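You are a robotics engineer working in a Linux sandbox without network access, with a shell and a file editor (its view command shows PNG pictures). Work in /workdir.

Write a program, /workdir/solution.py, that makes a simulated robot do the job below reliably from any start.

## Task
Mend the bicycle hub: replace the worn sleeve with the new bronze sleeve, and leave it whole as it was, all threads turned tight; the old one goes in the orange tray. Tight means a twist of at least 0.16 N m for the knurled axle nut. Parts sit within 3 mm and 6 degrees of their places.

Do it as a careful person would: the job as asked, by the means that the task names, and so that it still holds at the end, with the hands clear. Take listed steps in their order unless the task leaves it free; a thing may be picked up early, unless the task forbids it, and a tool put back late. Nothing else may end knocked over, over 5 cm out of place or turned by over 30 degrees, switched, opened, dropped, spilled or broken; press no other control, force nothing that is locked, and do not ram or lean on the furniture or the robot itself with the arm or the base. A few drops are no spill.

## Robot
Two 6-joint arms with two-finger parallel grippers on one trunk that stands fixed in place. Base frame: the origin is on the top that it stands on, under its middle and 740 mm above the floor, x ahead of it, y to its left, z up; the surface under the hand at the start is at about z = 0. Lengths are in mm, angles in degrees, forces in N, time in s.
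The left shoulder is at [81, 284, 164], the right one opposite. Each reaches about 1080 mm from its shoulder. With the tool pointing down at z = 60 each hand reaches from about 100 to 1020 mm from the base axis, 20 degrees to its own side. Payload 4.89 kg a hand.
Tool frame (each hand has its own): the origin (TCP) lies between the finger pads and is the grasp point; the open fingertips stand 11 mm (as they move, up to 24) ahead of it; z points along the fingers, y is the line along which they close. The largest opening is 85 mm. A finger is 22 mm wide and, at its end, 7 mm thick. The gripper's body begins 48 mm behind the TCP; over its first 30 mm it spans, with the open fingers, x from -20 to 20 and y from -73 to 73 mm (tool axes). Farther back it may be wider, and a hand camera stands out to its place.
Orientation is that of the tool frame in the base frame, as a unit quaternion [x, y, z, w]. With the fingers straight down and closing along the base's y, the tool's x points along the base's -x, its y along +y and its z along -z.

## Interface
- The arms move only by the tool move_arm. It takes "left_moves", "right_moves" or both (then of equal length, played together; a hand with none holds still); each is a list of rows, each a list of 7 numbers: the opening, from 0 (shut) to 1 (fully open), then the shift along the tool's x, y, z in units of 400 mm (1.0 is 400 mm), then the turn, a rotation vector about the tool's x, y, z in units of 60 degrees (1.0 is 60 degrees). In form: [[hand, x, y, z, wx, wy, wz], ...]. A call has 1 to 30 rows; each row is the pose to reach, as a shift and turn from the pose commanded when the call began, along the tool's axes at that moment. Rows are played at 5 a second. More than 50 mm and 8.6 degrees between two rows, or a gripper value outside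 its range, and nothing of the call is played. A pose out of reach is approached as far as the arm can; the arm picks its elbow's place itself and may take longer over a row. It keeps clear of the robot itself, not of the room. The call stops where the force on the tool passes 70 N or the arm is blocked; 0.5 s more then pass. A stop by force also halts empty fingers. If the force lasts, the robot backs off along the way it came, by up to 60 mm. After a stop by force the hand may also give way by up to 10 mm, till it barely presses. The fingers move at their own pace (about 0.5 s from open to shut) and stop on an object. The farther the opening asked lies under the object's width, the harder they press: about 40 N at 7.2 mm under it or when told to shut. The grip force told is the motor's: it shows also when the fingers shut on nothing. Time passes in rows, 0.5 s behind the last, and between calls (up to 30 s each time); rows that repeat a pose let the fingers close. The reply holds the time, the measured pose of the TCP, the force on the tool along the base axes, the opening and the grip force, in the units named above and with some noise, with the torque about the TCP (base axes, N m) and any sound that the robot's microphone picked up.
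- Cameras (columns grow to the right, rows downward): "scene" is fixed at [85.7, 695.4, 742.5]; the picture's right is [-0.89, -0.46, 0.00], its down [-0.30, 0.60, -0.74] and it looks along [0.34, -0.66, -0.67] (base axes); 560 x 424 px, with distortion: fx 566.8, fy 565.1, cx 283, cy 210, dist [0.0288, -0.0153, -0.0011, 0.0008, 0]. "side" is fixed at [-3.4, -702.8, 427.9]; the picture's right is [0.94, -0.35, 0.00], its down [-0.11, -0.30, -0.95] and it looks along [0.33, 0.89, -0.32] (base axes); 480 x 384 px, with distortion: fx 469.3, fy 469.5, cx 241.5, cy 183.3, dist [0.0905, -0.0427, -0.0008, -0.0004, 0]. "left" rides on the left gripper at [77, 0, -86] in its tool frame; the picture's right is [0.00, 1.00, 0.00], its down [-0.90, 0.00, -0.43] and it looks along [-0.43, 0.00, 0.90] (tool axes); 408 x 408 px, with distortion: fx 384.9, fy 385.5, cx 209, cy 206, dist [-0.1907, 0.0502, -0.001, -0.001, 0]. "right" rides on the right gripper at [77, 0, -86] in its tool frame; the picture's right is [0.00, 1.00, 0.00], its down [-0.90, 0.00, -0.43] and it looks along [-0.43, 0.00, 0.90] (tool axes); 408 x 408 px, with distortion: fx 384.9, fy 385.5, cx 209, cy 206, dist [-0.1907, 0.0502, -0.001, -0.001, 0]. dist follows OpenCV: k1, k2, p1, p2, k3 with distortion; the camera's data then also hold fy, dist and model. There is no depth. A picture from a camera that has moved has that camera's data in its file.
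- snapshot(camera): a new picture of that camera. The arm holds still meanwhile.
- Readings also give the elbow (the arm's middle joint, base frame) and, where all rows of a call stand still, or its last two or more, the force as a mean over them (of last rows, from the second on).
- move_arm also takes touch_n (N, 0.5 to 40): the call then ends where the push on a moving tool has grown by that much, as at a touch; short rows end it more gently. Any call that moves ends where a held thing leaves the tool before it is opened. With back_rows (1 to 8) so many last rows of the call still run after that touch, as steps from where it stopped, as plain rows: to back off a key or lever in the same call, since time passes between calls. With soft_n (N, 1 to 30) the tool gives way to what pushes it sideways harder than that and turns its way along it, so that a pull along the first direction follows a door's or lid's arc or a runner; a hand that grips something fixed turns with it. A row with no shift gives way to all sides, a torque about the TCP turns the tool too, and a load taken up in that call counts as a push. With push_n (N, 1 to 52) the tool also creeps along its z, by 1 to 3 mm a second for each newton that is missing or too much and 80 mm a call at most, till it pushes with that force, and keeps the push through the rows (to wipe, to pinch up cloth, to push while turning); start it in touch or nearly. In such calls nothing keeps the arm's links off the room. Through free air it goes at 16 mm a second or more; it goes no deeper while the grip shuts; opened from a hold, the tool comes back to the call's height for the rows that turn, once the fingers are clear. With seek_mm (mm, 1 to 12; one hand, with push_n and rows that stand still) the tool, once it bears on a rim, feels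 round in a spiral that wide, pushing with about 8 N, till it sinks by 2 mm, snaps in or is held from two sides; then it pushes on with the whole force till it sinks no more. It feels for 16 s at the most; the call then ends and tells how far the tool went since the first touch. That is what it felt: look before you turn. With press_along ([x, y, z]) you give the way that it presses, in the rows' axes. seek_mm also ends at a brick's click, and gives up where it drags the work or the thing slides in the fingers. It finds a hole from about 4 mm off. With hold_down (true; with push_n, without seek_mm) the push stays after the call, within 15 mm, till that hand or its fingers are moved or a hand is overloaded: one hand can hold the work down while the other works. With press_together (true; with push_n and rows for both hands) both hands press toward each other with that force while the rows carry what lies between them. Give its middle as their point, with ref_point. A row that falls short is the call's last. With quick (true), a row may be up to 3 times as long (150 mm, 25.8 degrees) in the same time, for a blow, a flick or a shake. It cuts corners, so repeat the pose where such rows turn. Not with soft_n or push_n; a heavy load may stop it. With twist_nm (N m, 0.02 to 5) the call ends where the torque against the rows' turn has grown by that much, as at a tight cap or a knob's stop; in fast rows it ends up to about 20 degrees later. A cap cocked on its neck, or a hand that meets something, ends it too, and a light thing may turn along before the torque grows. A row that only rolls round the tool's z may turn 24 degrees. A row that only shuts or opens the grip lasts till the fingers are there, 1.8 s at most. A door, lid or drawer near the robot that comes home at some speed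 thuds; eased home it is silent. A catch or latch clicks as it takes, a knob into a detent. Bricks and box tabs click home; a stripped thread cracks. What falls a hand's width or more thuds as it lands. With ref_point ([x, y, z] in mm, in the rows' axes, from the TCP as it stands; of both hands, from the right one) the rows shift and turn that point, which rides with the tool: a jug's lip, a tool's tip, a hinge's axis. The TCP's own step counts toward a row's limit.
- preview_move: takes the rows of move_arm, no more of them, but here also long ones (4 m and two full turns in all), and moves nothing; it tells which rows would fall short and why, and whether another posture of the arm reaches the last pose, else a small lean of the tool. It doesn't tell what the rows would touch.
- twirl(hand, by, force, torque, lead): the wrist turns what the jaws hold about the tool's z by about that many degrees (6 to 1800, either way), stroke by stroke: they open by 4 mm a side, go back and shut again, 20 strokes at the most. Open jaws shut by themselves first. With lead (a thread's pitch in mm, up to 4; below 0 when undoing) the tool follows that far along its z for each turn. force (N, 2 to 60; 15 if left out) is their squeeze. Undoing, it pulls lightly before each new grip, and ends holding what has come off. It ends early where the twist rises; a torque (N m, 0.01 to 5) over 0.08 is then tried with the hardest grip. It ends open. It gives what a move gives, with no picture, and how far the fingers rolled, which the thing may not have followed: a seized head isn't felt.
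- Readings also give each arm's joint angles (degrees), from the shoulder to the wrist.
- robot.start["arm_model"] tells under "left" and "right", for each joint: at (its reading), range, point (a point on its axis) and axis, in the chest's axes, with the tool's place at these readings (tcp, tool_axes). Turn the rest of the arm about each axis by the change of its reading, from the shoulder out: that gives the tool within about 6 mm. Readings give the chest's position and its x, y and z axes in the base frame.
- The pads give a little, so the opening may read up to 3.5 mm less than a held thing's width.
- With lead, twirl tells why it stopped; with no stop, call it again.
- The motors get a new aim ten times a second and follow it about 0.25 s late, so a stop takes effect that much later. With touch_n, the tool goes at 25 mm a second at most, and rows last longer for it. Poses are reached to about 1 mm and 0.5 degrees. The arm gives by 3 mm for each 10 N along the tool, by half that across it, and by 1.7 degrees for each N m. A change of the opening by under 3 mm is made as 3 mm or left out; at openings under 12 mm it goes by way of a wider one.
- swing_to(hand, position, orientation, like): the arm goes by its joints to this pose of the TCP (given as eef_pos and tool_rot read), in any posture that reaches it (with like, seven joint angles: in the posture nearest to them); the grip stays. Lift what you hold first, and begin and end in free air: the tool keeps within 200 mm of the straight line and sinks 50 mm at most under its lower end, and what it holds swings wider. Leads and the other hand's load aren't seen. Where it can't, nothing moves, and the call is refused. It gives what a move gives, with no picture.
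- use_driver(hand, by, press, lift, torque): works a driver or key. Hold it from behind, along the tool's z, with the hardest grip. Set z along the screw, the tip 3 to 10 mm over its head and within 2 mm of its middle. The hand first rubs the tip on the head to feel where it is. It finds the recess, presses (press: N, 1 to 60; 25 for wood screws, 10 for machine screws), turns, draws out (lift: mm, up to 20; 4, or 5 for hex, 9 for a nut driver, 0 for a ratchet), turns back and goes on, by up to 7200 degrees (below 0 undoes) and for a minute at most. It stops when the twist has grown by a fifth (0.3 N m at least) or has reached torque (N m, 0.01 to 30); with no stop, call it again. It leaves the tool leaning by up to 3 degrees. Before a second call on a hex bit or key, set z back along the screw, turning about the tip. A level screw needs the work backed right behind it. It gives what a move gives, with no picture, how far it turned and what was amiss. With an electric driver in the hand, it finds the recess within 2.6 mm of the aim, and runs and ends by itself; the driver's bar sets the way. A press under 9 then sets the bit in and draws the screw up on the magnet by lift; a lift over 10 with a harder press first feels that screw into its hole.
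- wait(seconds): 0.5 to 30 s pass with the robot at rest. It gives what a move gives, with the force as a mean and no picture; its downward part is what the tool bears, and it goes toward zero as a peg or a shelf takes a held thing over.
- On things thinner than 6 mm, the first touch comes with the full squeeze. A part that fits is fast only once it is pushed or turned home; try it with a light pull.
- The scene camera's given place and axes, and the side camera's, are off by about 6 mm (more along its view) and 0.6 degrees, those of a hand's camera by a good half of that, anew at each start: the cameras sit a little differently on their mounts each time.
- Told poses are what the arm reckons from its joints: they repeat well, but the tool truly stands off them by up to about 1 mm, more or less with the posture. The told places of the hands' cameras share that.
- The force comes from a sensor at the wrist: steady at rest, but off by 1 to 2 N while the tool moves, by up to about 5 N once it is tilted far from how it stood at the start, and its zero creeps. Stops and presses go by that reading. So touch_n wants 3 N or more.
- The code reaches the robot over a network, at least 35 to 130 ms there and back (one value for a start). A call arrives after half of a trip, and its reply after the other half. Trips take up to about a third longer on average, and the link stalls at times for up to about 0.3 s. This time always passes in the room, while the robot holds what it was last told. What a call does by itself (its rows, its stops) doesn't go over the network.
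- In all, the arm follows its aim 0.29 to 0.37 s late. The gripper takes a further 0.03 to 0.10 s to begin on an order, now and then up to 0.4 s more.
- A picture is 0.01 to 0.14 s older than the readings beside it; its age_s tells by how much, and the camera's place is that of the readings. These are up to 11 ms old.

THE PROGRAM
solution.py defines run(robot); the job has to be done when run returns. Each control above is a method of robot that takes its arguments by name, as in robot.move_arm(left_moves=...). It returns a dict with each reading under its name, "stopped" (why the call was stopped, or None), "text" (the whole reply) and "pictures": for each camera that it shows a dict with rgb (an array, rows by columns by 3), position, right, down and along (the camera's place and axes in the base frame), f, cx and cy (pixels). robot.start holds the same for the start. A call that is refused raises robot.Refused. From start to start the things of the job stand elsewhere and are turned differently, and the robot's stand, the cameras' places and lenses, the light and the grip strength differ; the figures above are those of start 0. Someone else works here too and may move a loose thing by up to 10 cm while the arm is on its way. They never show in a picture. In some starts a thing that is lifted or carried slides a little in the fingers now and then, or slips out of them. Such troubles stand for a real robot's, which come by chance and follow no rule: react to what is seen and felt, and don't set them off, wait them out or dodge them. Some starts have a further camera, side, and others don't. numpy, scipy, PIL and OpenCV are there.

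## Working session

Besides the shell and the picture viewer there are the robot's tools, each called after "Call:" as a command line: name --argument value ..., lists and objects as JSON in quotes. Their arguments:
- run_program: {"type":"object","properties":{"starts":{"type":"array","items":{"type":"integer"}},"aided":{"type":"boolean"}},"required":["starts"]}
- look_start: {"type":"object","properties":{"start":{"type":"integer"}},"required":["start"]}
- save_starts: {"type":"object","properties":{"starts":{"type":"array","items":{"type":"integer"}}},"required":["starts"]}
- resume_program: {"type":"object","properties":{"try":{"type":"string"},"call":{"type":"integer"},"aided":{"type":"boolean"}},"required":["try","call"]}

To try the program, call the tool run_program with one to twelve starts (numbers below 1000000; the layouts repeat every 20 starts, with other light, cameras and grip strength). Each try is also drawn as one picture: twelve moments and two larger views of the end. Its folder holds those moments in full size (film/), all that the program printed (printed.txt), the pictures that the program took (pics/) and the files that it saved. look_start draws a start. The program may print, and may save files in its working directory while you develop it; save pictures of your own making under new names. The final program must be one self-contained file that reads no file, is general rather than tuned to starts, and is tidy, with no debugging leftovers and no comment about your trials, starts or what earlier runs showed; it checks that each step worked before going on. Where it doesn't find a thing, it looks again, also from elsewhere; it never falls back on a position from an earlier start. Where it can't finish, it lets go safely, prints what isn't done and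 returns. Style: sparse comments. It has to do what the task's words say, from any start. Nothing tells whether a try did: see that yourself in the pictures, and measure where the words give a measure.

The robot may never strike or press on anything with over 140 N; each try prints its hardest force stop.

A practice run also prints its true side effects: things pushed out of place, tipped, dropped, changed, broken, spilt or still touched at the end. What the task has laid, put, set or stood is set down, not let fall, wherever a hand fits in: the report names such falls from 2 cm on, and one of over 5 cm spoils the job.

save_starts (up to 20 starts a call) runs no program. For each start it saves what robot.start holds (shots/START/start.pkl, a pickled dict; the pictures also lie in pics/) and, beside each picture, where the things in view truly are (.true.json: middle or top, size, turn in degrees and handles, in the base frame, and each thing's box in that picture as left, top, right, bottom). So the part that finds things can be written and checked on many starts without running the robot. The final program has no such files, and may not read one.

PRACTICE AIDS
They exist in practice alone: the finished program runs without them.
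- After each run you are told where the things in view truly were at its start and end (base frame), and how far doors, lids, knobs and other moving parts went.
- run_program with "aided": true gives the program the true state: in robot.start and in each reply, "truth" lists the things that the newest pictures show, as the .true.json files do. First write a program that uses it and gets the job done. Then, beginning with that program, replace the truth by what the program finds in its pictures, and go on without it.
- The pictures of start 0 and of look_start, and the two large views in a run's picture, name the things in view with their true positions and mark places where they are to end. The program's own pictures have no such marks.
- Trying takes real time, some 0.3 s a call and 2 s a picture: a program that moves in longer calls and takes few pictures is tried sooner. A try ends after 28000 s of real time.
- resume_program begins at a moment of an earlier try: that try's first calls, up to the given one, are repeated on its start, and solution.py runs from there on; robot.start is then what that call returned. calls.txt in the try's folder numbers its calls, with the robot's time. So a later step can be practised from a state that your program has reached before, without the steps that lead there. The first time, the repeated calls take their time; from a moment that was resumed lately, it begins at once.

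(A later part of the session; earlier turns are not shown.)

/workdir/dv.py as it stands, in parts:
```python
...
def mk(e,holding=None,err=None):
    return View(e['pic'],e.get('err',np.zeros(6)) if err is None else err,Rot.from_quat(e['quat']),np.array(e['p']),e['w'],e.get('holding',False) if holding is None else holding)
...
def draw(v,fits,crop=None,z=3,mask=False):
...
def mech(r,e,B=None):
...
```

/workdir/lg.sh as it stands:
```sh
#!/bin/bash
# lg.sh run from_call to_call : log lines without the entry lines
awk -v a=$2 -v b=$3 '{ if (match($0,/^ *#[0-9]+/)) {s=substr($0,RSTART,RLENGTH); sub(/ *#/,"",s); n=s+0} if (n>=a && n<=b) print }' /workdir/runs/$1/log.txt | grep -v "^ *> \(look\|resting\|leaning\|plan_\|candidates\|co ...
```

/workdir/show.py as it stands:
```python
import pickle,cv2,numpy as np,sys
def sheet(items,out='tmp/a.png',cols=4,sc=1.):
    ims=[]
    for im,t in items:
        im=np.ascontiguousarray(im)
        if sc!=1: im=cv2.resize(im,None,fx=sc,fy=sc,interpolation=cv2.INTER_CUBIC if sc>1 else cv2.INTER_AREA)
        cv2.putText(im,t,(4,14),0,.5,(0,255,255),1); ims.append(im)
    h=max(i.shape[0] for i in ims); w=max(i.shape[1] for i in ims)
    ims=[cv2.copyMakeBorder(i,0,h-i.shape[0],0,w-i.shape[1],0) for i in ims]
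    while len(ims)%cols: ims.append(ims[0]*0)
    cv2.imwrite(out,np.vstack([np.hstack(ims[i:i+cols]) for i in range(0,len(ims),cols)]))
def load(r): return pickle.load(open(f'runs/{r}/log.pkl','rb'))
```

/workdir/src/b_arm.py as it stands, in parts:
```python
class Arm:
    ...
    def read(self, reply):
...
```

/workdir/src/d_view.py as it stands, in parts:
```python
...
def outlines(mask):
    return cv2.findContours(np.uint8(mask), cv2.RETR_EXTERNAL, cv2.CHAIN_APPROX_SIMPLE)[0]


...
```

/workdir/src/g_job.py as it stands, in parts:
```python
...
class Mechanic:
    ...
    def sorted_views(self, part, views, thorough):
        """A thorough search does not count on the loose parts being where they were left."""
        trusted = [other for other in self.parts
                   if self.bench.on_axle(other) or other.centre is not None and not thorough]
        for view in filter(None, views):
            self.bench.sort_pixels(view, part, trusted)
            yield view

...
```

Call:
run_program --starts '[20,21,22,24,26,27,28,29,30,31,33,34]' --aided true

```text
start 20: the program ran to its end; ended at 570 s after 378 calls; force stops 0; side effects: none; picture: runs/016_start20/film.png
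truly, at the start (base frame, mm): hub shell middle [250.0, 147.0, 76.0], turned -90.0 degrees; sprocket middle [250.0, 147.0, 129.0], turned -90.0 degrees; knurled axle nut middle [250.0, 147.0, 147.0], turned -90.0 degrees; hub leaflet middle [487.0, 104.0, 133.0], turned -74.0 degrees
truly, at the end (base frame, mm): hub shell middle [250.0, 146.0, 76.0], turned -90.0 degrees; sprocket middle [250.0, 147.0, 129.0], turned -105.0 degrees; knurled axle nut middle [250.0, 147.0, 147.0], turned 19.0 degrees; worn sleeve middle [251.0, -152.0, 22.0], turned -90.0 degrees; orange tray top [250.0, -153.0, 4.0], turned -90.0 degrees; orange tray middle [250.0, -153.0, 15.0], turned -90.0 degrees; hub leaflet middle [487.0, 104.0, 133.0], turned -74.0 degrees; puncture kit middle [170.0, -880.0, 8.0], turned -6.0 degrees
the axle nut slipped out of the fingers; trying again
the sprocket slipped out of the fingers; trying again
The hub is mended and the worn sleeve is in the tray.
calls 378 t 570 cpu 33 pics 54

start 21: the program ran to its end; ended at 612 s after 394 calls; force stops 0; side effects: none; picture: runs/016_start21/film.png
truly, at the start (base frame, mm): bronze sleeve middle [350.0, 138.0, 18.0], turned -20.0 degrees; hub shell middle [250.0, 147.0, 76.0], turned -90.0 degrees; sprocket middle [250.0, 147.0, 129.0], turned -90.0 degrees; knurled axle nut middle [250.0, 147.0, 147.0], turned -90.0 degrees; orange tray top [250.0, -153.0, 4.0], turned -90.0 degrees; hub leaflet middle [557.0, 232.0, 133.0], turned -81.0 degrees
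truly, at the end (base frame, mm): bronze sleeve middle [251.0, 147.0, 72.0], turned 149.0 degrees; hub shell middle [250.0, 147.0, 76.0], turned -90.0 degrees; sprocket middle [250.0, 147.0, 129.0], turned -90.0 degrees; knurled axle nut middle [250.0, 147.0, 147.0], turned -7.0 degrees; worn sleeve middle [252.0, -154.0, 22.0], turned -90.0 degrees; orange tray top [250.0, -153.0, 4.0], turned -90.0 degrees; orange tray middle [250.0, -153.0, 15.0], turned -90.0 degrees; puncture kit middle [170.0, -880.0, 8.0], turned -6.0 degrees
DROP ('bearing', 'slide_on') 0 3
the bearing slipped out of the fingers; trying again
DROP ('axle nut', 'screw_on') 2 5
the axle nut slipped out of the fingers; trying again
The hub is mended and the worn sleeve is in the tray.
calls 394 t 612 cpu 27 pics 56

start 22: the program ran to its end; ended at 813 s after 499 calls; force stops 0; side effects: none; picture: runs/016_start22/film.png
truly, at the start (base frame, mm): bronze sleeve middle [392.0, -74.0, 18.0], turned 154.0 degrees; hub shell middle [300.0, 47.0, 76.0], turned -90.0 degrees; sprocket middle [300.0, 47.0, 129.0], turned -90.0 degrees; knurled axle nut middle [300.0, 47.0, 147.0], turned -90.0 degrees; orange tray top [298.0, -199.0, 4.0], turned 17.0 degrees; hub leaflet middle [652.0, -5.0, 133.0], turned -98.0 degrees
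truly, at the end (base frame, mm): bronze sleeve middle [300.0, 47.0, 72.0], turned 150.0 degrees; hub shell middle [299.0, 47.0, 76.0], turned -120.0 degrees; sprocket middle [299.0, 47.0, 129.0], turned -90.0 degrees; knurled axle nut middle [300.0, 47.0, 147.0], turned 112.0 degrees; worn sleeve middle [299.0, -200.0, 22.0], turned -135.0 degrees; orange tray top [298.0, -199.0, 4.0], turned 17.0 degrees; orange tray middle [298.0, -199.0, 15.0], turned 17.0 degrees; hub leaflet middle [652.0, -5.0, 133.0], turned -98.0 degrees; puncture kit middle [220.0, -980.0, 8.0], turned -6.0 degrees
DROP ('hub shell', 'take_off') 1 4
the hub shell slipped out of the fingers; trying again
DROP ('axle nut', 'screw_on') 4 7
the axle nut slipped out of the fingers; trying again
The hub is mended and the worn sleeve is in the tray.
calls 499 t 813 cpu 173 pics 71

start 24: the program ran to its end; ended at 766 s after 475 calls; force stops 0; side effects: none; picture: runs/016_start24/film.png
truly, at the start (base frame, mm): bronze sleeve middle [154.0, 104.0, 18.0], turned 17.0 degrees; hub shell middle [250.0, 147.0, 76.0], turned -90.0 degrees; sprocket middle [250.0, 147.0, 129.0], turned -90.0 degrees; knurled axle nut middle [250.0, 147.0, 147.0], turned -90.0 degrees; orange tray top [276.0, -83.0, 4.0], turned -35.0 degrees; hub leaflet middle [584.0, 119.0, 133.0], turned -108.0 degrees; orange tray middle [276.0, -83.0, 15.0], turned -35.0 degrees
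truly, at the end (base frame, mm): bronze sleeve middle [250.0, 146.0, 72.0], turned 88.0 degrees; hub shell middle [250.0, 146.0, 76.0], turned -90.0 degrees; sprocket middle [250.0, 146.0, 129.0], turned -90.0 degrees; knurled axle nut middle [250.0, 147.0, 147.0], turned 60.0 degrees; worn sleeve middle [277.0, -83.0, 22.0], turned -60.0 degrees; orange tray top [276.0, -83.0, 4.0], turned -36.0 degrees; orange tray middle [276.0, -83.0, 15.0], turned -36.0 degrees; hub leaflet middle [584.0, 119.0, 133.0], turned -108.0 degrees; puncture kit middle [170.0, -880.0, 8.0], turned -6.0 degrees
DROP ('bearing', 'take_off') 0 3
the bearing slipped out of the fingers; trying again
DROP ('bronze sleeve', 'slide_on') 3 6
the bronze sleeve slipped out of the fingers; trying again
DROP ('bearing', 'slide_on') 0 3
the bearing slipped out of the fingers; trying again
The hub is mended and the worn sleeve is in the tray.
calls 475 t 766 cpu 63 pics 68

start 26: the program ran to its end; ended at 750 s after 464 calls; force stops 0; side effects: none; picture: runs/016_start26/film.png
truly, at the start (base frame, mm): bronze sleeve middle [133.0, -2.0, 18.0], turned 147.0 degrees; hub shell middle [250.0, 147.0, 76.0], turned -90.0 degrees; sealed bearing middle [250.0, 147.0, 113.0], turned -90.0 degrees; sprocket middle [250.0, 147.0, 129.0], turned -90.0 degrees; knurled axle nut middle [250.0, 147.0, 147.0], turned -90.0 degrees; orange tray top [329.0, -69.0, 4.0], turned -133.0 degrees; hub leaflet middle [505.0, 244.0, 133.0], turned -91.0 degrees; orange tray middle [329.0, -69.0, 15.0], turned -133.0 degrees
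truly, at the end (base frame, mm): hub shell middle [250.0, 146.0, 76.0], turned -90.0 degrees; sealed bearing middle [250.0, 146.0, 113.0], turned 0.0 degrees; sprocket middle [250.0, 147.0, 129.0], turned -90.0 degrees; knurled axle nut middle [250.0, 147.0, 147.0], turned 59.0 degrees; worn sleeve middle [330.0, -68.0, 22.0], turned -105.0 degrees; orange tray top [329.0, -69.0, 4.0], turned -133.0 degrees; orange tray middle [329.0, -69.0, 15.0], turned -133.0 degrees; hub leaflet middle [505.0, 244.0, 133.0], turned -91.0 degrees; puncture kit middle [170.0, -880.0, 8.0], turned -6.0 degrees
DROP ('worn sleeve', 'discard') 1 4
the worn sleeve slipped out of the fingers; trying again
DROP ('bronze sleeve', 'slide_on') 2 5
the bronze sleeve slipped out of the fingers; trying again
DROP ('bearing', 'slide_on') 2 5
the bearing slipped out of the fingers; trying again
DROP ('axle nut', 'screw_on') 0 3
the axle nut slipped out of the fingers; trying again
The hub is mended and the worn sleeve is in the tray.
calls 464 t 750 cpu 41 pics 67

start 27: the program ran to its end; ended at 679 s after 629 calls; force stops 0; side effects: none; picture: runs/016_start27/film.png
truly, at the start (base frame, mm): bronze sleeve middle [120.0, 153.0, 18.0], turned -67.0 degrees; hub shell middle [200.0, 147.0, 76.0], turned -90.0 degrees; sprocket middle [200.0, 147.0, 129.0], turned -90.0 degrees; knurled axle nut middle [200.0, 147.0, 147.0], turned -90.0 degrees; orange tray top [253.0, -14.0, 4.0], turned 70.0 degrees; hub leaflet middle [542.0, 86.0, 133.0], turned -100.0 degrees; orange tray middle [253.0, -14.0, 15.0], turned 70.0 degrees
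truly, at the end (base frame, mm): ball ring middle [200.0, 147.0, 47.0], turned -90.0 degrees; bronze sleeve middle [200.0, 147.0, 72.0], turned 42.0 degrees; hub shell middle [143.0, -154.0, 28.0], turned -60.0 degrees; sprocket middle [347.0, 316.0, 10.0], turned -90.0 degrees; knurled axle nut middle [332.0, 203.0, 8.0], turned -77.0 degrees; worn sleeve middle [255.0, -14.0, 22.0], turned -90.0 degrees; orange tray top [253.0, -14.0, 4.0], turned 70.0 degrees; puncture kit middle [120.0, -880.0, 8.0], turned -6.0 degrees; brown mailer left inner wall middle [170.0, -1008.0, 2.0], turned to 0.0 degrees (shut 90.0, open 0.0); valve box middle [250.0, -880.0, 8.0], turned 5.0 degrees; brown mailer left wall top middle [170.0, -1038.0, 2.0], turned to 0.0 degrees (shut 90.0, open 0.0)
truly, parts that move: brown mailer left inner wall turns from 90 (shut) to 0 (open) degrees: 0 at the start, 0 to 0 on the way, 0 at the end; brown mailer left wall top turns from 90 (shut) to 0 (open) degrees: 0 at the start, 0 to 0 on the way, 0 at the end
DROP ('bronze sleeve', 'slide_on') 4 7
the bronze sleeve slipped out of the fingers; trying again
DROP ('hub shell', 'slide_on') 7 10
the hub shell slipped out of the fingers; trying again
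Stopped: the tray was not found. Not done: fit the hub shell; fit the bearing; fit the sprocket; screw the axle nut on tight; put the worn sleeve in the tray.
calls 629 t 679 cpu 75 pics 56

start 28: the program ran to its end; ended at 1096 s after 641 calls; force stops 0; side effects: coaster shell on the floor; picture: runs/016_start28/film.png
truly, at the start (base frame, mm): bronze sleeve middle [217.0, 204.0, 18.0], turned -118.0 degrees; hub shell middle [250.0, 97.0, 76.0], turned -90.0 degrees; sprocket middle [250.0, 97.0, 129.0], turned -90.0 degrees; knurled axle nut middle [250.0, 97.0, 147.0], turned -90.0 degrees; hub leaflet middle [528.0, 96.0, 133.0], turned -90.0 degrees; orange tray middle [250.0, -203.0, 15.0], turned -90.0 degrees
truly, at the end (base frame, mm): ball ring middle [250.0, 97.0, 47.0], turned -90.0 degrees; bronze sleeve middle [217.0, 204.0, 18.0], turned -118.0 degrees; hub shell middle [-134.0, 165.0, -706.0], turned -114.0 degrees; sealed bearing middle [349.0, -38.0, 6.0], turned -90.0 degrees; sprocket middle [317.0, 266.0, 10.0], turned -90.0 degrees; knurled axle nut middle [254.0, -54.0, 8.0], turned 121.0 degrees; worn sleeve middle [250.0, 97.0, 72.0], turned -90.0 degrees; orange tray top [250.0, -203.0, 4.0], turned -90.0 degrees; orange tray middle [250.0, -203.0, 15.0], turned -90.0 degrees; hub leaflet middle [528.0, 96.0, 133.0], turned -90.0 degrees; puncture kit middle [170.0, -930.0, 8.0], turned -6.0 degrees
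DROP ('axle nut', 'take_off') 2 5
the axle nut slipped out of the fingers; trying again
DROP ('hub shell', 'take_off') 1 4
the hub shell slipped out of the fingers; trying again
Stopped: the hub shell was not found. Not done: take off the hub shell; put the worn sleeve in the tray; fit the bronze sleeve; fit the hub shell; fit the beari
calls 641 t 1096 cpu 434 pics 99

start 29: the program ran to its end; ended at 880 s after 716 calls; force stops 0; side effects: coaster shell on the floor; picture: runs/016_start29/film.png
truly, at the start (base frame, mm): bronze sleeve middle [215.0, -25.0, 18.0], turned 99.0 degrees; hub shell middle [200.0, 97.0, 76.0], turned -90.0 degrees; sealed bearing middle [200.0, 97.0, 113.0], turned -90.0 degrees; sprocket middle [200.0, 97.0, 129.0], turned -90.0 degrees; knurled axle nut middle [200.0, 97.0, 147.0], turned -90.0 degrees; orange tray top [200.0, -203.0, 4.0], turned -90.0 degrees; hub leaflet middle [437.0, 25.0, 133.0], turned -83.0 degrees
truly, at the end (base frame, mm): ball ring middle [200.0, 97.0, 47.0], turned -90.0 degrees; bronze sleeve middle [200.0, 96.0, 72.0], turned 97.0 degrees; hub shell middle [711.0, 1649.0, -712.0], turned 103.0 degrees; sealed bearing middle [283.0, -72.0, 6.0], turned -150.0 degrees; sprocket middle [47.0, -199.0, 10.0], turned -104.0 degrees; knurled axle nut middle [351.0, 324.0, 8.0], turned -105.0 degrees; worn sleeve middle [202.0, -204.0, 22.0], turned -90.0 degrees; orange tray top [200.0, -203.0, 4.0], turned -90.0 degrees; puncture kit middle [120.0, -930.0, 8.0], turned -6.0 degrees; valve box middle [250.0, -930.0, 8.0], turned 5.0 degrees
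the axle nut slipped out of the fingers; trying again
there is no free way for the hand; trying again
DROP ('sprocket', 'back_off') 1 4
the sprocket slipped out of the fingers; trying again
the bearing slipped out of the fingers; trying again
DROP ('worn sleeve', 'discard') 0 3
the worn sleeve slipped out of the fingers; trying again
DROP ('hub shell', 'slide_on') 10 13
the hub shell slipped out of the fingers; trying again
Stopped: the tray was not found. Not done: fit the hub shell; fit the bearing; fit the sprocket; screw the axle nut on tight; put the worn sleeve in the tray.
calls 716 t 880 cpu 252 pics 86

start 30: the program ran to its end; ended at 962 s after 605 calls; force stops 0; side effects: none; picture: runs/016_start30/film.png
truly, at the start (base frame, mm): bronze sleeve middle [310.0, 168.0, 18.0], turned 29.0 degrees; hub shell middle [300.0, 47.0, 76.0], turned -90.0 degrees; sprocket middle [300.0, 47.0, 129.0], turned -90.0 degrees; knurled axle nut middle [300.0, 47.0, 147.0], turned -90.0 degrees; orange tray top [300.0, -253.0, 4.0], turned -90.0 degrees; hub leaflet middle [603.0, -77.0, 133.0], turned -98.0 degrees; orange tray middle [300.0, -253.0, 15.0], turned -90.0 degrees
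truly, at the end (base frame, mm): bronze sleeve middle [300.0, 46.0, 72.0], turned 30.0 degrees; hub shell middle [299.0, 47.0, 76.0], turned -119.0 degrees; sprocket middle [300.0, 47.0, 129.0], turned -90.0 degrees; knurled axle nut middle [300.0, 47.0, 147.0], turned -11.0 degrees; worn sleeve middle [301.0, -253.0, 22.0], turned -90.0 degrees; orange tray top [300.0, -253.0, 4.0], turned -90.0 degrees; orange tray middle [300.0, -253.0, 15.0], turned -90.0 degrees; hub leaflet middle [603.0, -77.0, 133.0], turned -98.0 degrees; puncture kit middle [220.0, -980.0, 8.0], turned -6.0 degrees
DROP ('axle nut', 'take_off') 0 3
the axle nut slipped out of the fingers; trying again
DROP ('bearing', 'take_off') 0 3
the bearing slipped out of the fingers; trying again
DROP ('hub shell', 'slide_on') 2 5
the hub shell slipped out of the fingers; trying again
DROP ('bearing', 'slide_on') 1 4
the bearing slipped out of the fingers; trying again
the axle nut slipped out of the fingers; trying again
The hub is mended and the worn sleeve is in the tray.
calls 605 t 962 cpu 115 pics 88

start 31: the program ran to its end; ended at 930 s after 646 calls; force stops 0; side effects: none; picture: runs/016_start31/film.png
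truly, at the start (base frame, mm): bronze sleeve middle [195.0, 47.0, 18.0], turned 2.0 degrees; hub shell middle [250.0, 147.0, 76.0], turned -90.0 degrees; sprocket middle [250.0, 147.0, 129.0], turned -90.0 degrees; knurled axle nut middle [250.0, 147.0, 147.0], turned -90.0 degrees; orange tray top [250.0, -153.0, 4.0], turned -90.0 degrees; hub leaflet middle [575.0, 234.0, 133.0], turned -84.0 degrees; orange tray middle [250.0, -153.0, 15.0], turned -90.0 degrees
truly, at the end (base frame, mm): bronze sleeve middle [251.0, 148.0, 72.0], turned 0.0 degrees; hub shell middle [250.0, 146.0, 76.0], turned -89.0 degrees; sprocket middle [249.0, 147.0, 129.0], turned -90.0 degrees; knurled axle nut middle [250.0, 147.0, 147.0], turned -165.0 degrees; worn sleeve middle [252.0, -153.0, 22.0], turned -90.0 degrees; orange tray top [250.0, -153.0, 4.0], turned -90.0 degrees; orange tray middle [250.0, -153.0, 15.0], turned -90.0 degrees; puncture kit middle [170.0, -880.0, 8.0], turned -6.0 degrees
DROP ('bearing', 'take_off') 2 5
the bearing slipped out of the fingers; trying again
DROP ('hub shell', 'slide_on') 3 6
the hub shell slipped out of the fingers; trying again
DROP ('axle nut', 'screw_on') 3 6
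the axle nut slipped out of the fingers; trying again
The hub is mended and the worn sleeve is in the tray.
calls 646 t 930 cpu 63 pics 96

start 33: the program ran to its end; ended at 938 s after 589 calls; force stops 0; side effects: none; picture: runs/016_start33/film.png
truly, at the start (base frame, mm): bronze sleeve middle [266.0, 89.0, 18.0], turned 124.0 degrees; hub shell middle [150.0, 47.0, 76.0], turned -90.0 degrees; sprocket middle [150.0, 47.0, 129.0], turned -90.0 degrees; knurled axle nut middle [150.0, 47.0, 147.0], turned -90.0 degrees; orange tray top [90.0, -154.0, 4.0], turned -104.0 degrees; hub leaflet middle [511.0, -18.0, 133.0], turned -102.0 degrees
truly, at the end (base frame, mm): bronze sleeve middle [150.0, 47.0, 72.0], turned 60.0 degrees; hub shell middle [150.0, 48.0, 76.0], turned -90.0 degrees; sprocket middle [150.0, 47.0, 129.0], turned -90.0 degrees; knurled axle nut middle [150.0, 47.0, 147.0], turned 51.0 degrees; worn sleeve middle [88.0, -154.0, 22.0], turned -135.0 degrees; orange tray top [90.0, -154.0, 4.0], turned -104.0 degrees; orange tray middle [90.0, -154.0, 15.0], turned -104.0 degrees; puncture kit middle [70.0, -980.0, 8.0], turned -6.0 degrees; valve box middle [200.0, -980.0, 8.0], turned 5.0 degrees
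DROP ('hub shell', 'take_off') 0 3
the hub shell slipped out of the fingers; trying again
there is no free way for the hand; trying again
DROP ('worn sleeve', 'back_off') 2 5
DROP ('worn sleeve', 'discard') 3 6
the worn sleeve slipped out of the fingers; trying again
there is no free way for the hand; trying again
DROP ('bronze sleeve', 'slide_on') 0 3
the bronze sleeve slipped out of the fingers; trying again
The hub is mended and the worn sleeve is in the tray.
calls 589 t 938 cpu 93 pics 81

start 34: the program ran to its end; ended at 1350 s after 760 calls; force stops 0; side effects: none; picture: runs/016_start34/film.png
truly, at the start (base frame, mm): bronze sleeve middle [371.0, -41.0, 18.0], turned 108.0 degrees; hub shell middle [250.0, 97.0, 76.0], turned -90.0 degrees; sprocket middle [250.0, 97.0, 129.0], turned -90.0 degrees; knurled axle nut middle [250.0, 97.0, 147.0], turned -90.0 degrees; orange tray top [154.0, -54.0, 4.0], turned -173.0 degrees; hub leaflet middle [591.0, 59.0, 133.0], turned -94.0 degrees
truly, at the end (base frame, mm): ball ring middle [250.0, 97.0, 47.0], turned -90.0 degrees; bronze sleeve middle [250.0, 96.0, 72.0], turned -113.0 degrees; hub shell middle [233.0, -7.0, 28.0], turned -165.0 degrees; sealed bearing middle [397.0, 56.0, 6.0], turned -60.0 degrees; sprocket middle [319.0, 264.0, 10.0], turned -90.0 degrees; knurled axle nut middle [382.0, 152.0, 8.0], turned -82.0 degrees; worn sleeve middle [153.0, -56.0, 22.0], turned -150.0 degrees; orange tray top [149.0, -58.0, 4.0], turned -173.0 degrees; puncture kit middle [170.0, -930.0, 8.0], turned -6.0 degrees
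DROP ('hub shell', 'take_off') 1 4
the hub shell slipped out of the fingers; trying again
DROP ('worn sleeve', 'discard') 1 4
the worn sleeve slipped out of the fingers; trying again
DROP ('bronze sleeve', 'slide_on') 1 4
the bronze sleeve slipped out of the fingers; trying again
DROP ('hub shell', 'slide_on') 3 6
the hub shell slipped out of the fingers; trying again
Stopped: the hub shell was not found. Not done: fit the hub shell; fit the bearing; fit the sprocket; screw the axle nut on tight; put the worn sleeve in the tr
calls 760 t 1350 cpu 540 pics 125
```

```bash
cd /workdir && cat > sk.sh <<'E'
#!/bin/bash
# sk.sh run pattern nth lines : search skeleton after nth match
n=$(grep -n "$2" /workdir/runs/$1/log.txt | sed -n "$3p" | cut -d: -f1)
tail -n +$n /workdir/runs/$1/log.txt | grep "PIC\|< candidates\|> inspect\|< identify\|< look = None\|< plan_\|!\|truth\|< confirm\|drag\|trying\|< locate\|withdraw\|< leaning" | sed 's/^ *//; s/  \+/ /g; s/\[0.0, 0.0, 1.0\]/Z/g; s/#[0-9]* PIC /P/; s/ cpu.*//; s/<[a-z ]* None [^>]*>, //' | awk '{ if ($0==prev) next; prev=$0; if ($0 ~ /^truth/) { if ($0==lt) next; lt=$0 } print }' | head -${4:-60} | cut -c1-${5:-130} | paste -sd'|' | fold -w 4000
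E
chmod +x sk.sh; ./sk.sh 016_start27 "hub shell slipped.*trying" 1 90; echo; ./sk.sh 016_start34 "hub shell slipped.*trying" 2 130; echo; grep -B14 "! [a-z_]* Blocked('there is no free" runs/016_start33/log.txt | grep -v "^ *!" | head -18 | sed 's/  \+/ /g' | cut -c1-170
```

```text
the hub shell slipped out of the fingers; trying again|P45|truth hub shell [106.0, 82.0, 34.0] tilt 180 [0.0, 68.0]|< candidates = [[107.9 93.2 15. ]]|> inspect [[107.9 93.2 15. ], False]|> withdraw []|< withdraw = None|P46|P47|< identify = S(446 q0.60 [106. 82.2 34. ] [0.0, 0.0, -1.0])|< locate = None|< plan_grip = [H(hub shell w44.0 off[ 3.1 0. 11.5] ax[-0.819, 0.0, 0.574] a-125), [115.8 76.6 38.1], R(-30 [28. 48. -0.])]|P48|< confirm = [107.2 82.2 34. ]|< plan_place = [[ 137.9 -150.8 39. ], R(30 [ 17. -30. 0.]), 90]|P49|truth hub shell [143.0, -154.0, 28.0] tilt 90 [-7.0, 63.0]|< candidates = [[ 144.5 -153.1 15. ]]|> inspect [[ 144.5 -153.1 15. ], False]|P50|P51|< leaning_poses = [S(270 q0.39 [ 143.3 -153.7 30.1] [0.87, 0.5, 0.0]), S(214 q0.28 [ 142.5 -154.3 29.9] [-0.87, -0.5, -0.05])]|< identify = S(156 q0.23 [ 143.2 -154.5 27.9] [0.86, 0.51, 0.0])|P52|< candidates = [[ 149.3 -152.2 15. ]]|P53|< candidates = [[ 138.4 -147.9 15. ], [-149.9 -135.6 15. ]]|> inspect [[-149.9 -135.6 15. ], False]|P54|P55|< leaning_poses = []|< identify = S(0 q0.00 [0. 0. 0.] Z)|< look = None|! find_tray GiveUp('the tray was not found')|! locate GiveUp('the tray was not found')|! pick GiveUp('the tray was not found')|! fetch GiveUp('the tray was not found')|! bring_over_axle GiveUp('the tray was not found')|! slide_on GiveUp('the tray was not found')

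the hub shell slipped out of the fingers; trying again|P48|truth hub shell [233.0, -7.0, 28.0] tilt 90 [-8.0, 64.0]|< candidates = []|P49|P50|P51|< leaning_poses = []|< candidates = [[237.3 3.6 15. ]]|> inspect [[237.3 3.6 15. ], False]|P52|P53|< leaning_poses = []|< identify = S(0 q0.00 [0. 0. 0.] Z)|< candidates = [[253.6 -13.7 15. ], [232.9 94.9 15. ]]|> inspect [[253.6 -13.7 15. ], False]|P54|P55|< leaning_poses = []|< identify = S(0 q0.00 [0. 0. 0.] Z)|> inspect [[232.9 94.9 15. ], False]|P56|P57|< leaning_poses = []|< identify = S(174 q0.23 [250.7 95.1 75. ] Z)|< candidates = []|P58|< candidates = []|P59|< candidates = []|P60|< candidates = [[227.3 -7.6 15. ], [ 17. 230.5 15. ], [ 9.1 334.3 15. ]]|> inspect [[ 17. 230.5 15. ], False]|P61|P62|< leaning_poses = []|< identify = S(0 q0.00 [0. 0. 0.] Z)|> inspect [[ 9.1 334.3 15. ], False]|P63|P64|< leaning_poses = []|< identify = S(0 q0.00 [0. 0. 0.] Z)|> withdraw []|< withdraw = None|P65|< candidates = [[241.5 -35.5 15. ]]|> inspect [[241.5 -35.5 15. ], False]|P66|P67|< leaning_poses = []|< identify = S(0 q0.00 [0. 0. 0.] Z)|P68|< candidates = [[239.7 22.8 15. ]]|> inspect [[239.7 22.8 15. ], False]|P69|P70|< leaning_poses = []|< identify = S(0 q0.00 [0. 0. 0.] Z)|P71|< candidates = [[249. -28.4 15. ]]|P72|< candidates = []|P73|< candidates = []|> withdraw []|< withdraw = None|P74|< candidates = []|P75|< candidates = []|P76|< candidates = []|P77|< candidates = [[224.2 -12.8 15. ], [395.4 54.8 15. ], [316.5 240.8 15. ]]|> inspect [[224.2 -12.8 15. ], True]|P78|P79|< leaning_poses = []|< identify = S(0 q0.00 [0. 0. 0.] Z)|> inspect [[395.4 54.8 15. ], True]|P80|P81|< leaning_poses = []|< identify = S(0 q0.00 [0. 0. 0.] Z)|> inspect [[316.5 240.8 15. ], True]|P82|P83|< leaning_poses = []|< identify = S(0 q0.00 [0. 0. 0.]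 Z)|P84|P85|P86|P87|< leaning_poses = []|< candidates = [[240.8 2.7 15. ], [395.5 55.2 15. ], [337.3 243.4 15. ], [302.1 263. 15. ]]|> inspect [[240.8 2.7 15. ], True]|P88|P89|< leaning_poses = []|< identify = S(0 q0.00 [0. 0. 0.] Z)|> inspect [[395.5 55.2 15. ], True]|P90|P91|< leaning_poses = []|< identify = S(0 q0.00 [0. 0. 0.] Z)|> inspect [[337.3 243.4 15. ], True]|P92|P93|< leaning_poses = []|< identify = S(0 q0.00 [0. 0. 0.] Z)|> inspect [[302.1 263. 15. ], True]|P94|P95|< leaning_poses = []|< identify = S(0 q0.00 [0. 0. 0.] Z)|< candidates = [[247.6 -58.3 15. ], [394.8 57.5 15. ], [315.2 236. 15. ]]|> inspect [[247.6 -58.3 15. ], True]|P96|P97|< leaning_poses = []|< identify = S(0 q0.00 [0. 0. 0.] Z)|> inspect [[315.2 236. 15. ], True]|P98|P99|< leaning_poses = []|< identify = S(0 q0.00 [0. 0. 0.] Z)|< candidates = [[212.6 -33.5 15. ], [393.9 56.1 15. ], [322.3 259.5 15. ]]|> inspect [[212.6 -33.5 15. ], True]|P100|P101

 S(286 q0.69 [150.4 47.5 71.7] [0.0, 0.0, 1.0])
 < gauge = None cpu 0.2 H(worn sleeve w33.2 off[ 0.2 0. 31.7] ax[-0.0, -0.0, -1.0] a0)
 < pick = None cpu 0.9 
 < fetch = None cpu 0.9 
 > set_down [[[ 92.1 -153.2 4. ]]]
 > plan_place [[[ 92.1 -153.2 4. ]]]
 #197 preview short
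 #198 preview short
 #199 preview short
 < plan_place = [[ 86.9 -158.5 56.3], R(45 [ 10. -10. 0.]), 14] cpu 0.3 
 > withdraw []
 #201 t309 l n12 p[150.7 47.5 329.7] R(-0 [-0. 0. 0.]) q6 56 w33.2 F[-0.2 0.4 -2.5] T0.0 
 #202 t312 l n10 p[280. 259.9 400.4] R(-0 [-0. 0. 0.]) q6 6 w33.2 F[-0.4 -0.2 -2.4] T0.01 
 < withdraw = None cpu 0.0 
--
 truth worn sleeve [272.0, -223.0, 18.0] tilt 180 [0.0, 36.0]
 S(321 q0.78 [ 272.1 -223. 18.6] [-0.0, -0.0, 1.0])
 < gauge = None cpu 0.2 H(worn sleeve w33.5 off[-1. 0. 31.8] ax[-0.0, -0.0, -1.0] a0)
```

```bash
cd /workdir && cat > tmp/p7.py <<'E'
exec(open('dv.py').read())
items=[]
for r,I in (('016_start27',(50,51,54,55)),('016_start34',(48,52,53,54))):
  L=load(r)
  for i in I:
    e=L[i]; v=mk(e); m=mech(r,e); p=m.by['hub shell']
    list(m.sorted_views(p,[v],False))
    im=draw(v,[],None,1)
    cv2.drawContours(im,outlines(v.stray),-1,(255,0,255),1); cv2.drawContours(im,cv2.findContours(np.uint8(v.empty),cv2.RETR_LIST,cv2.CHAIN_APPROX_SIMPLE)[0],-1,(255,255,0),1)
    items+= [(im,f'{r} {i}')]
sheet(items,cols=4,sc=.85)
E
rm -f tmp/a.png; OMP_NUM_THREADS=1 python tmp/p7.py; ./lg.sh 016_start27 425 470 | grep -v "PIC\|truth" | uniq -f1 -c | head -40 | cut -c1-150; grep -c "preview short" runs/016_start27/log.txt
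```

```text
     46  #425 preview short
229
```

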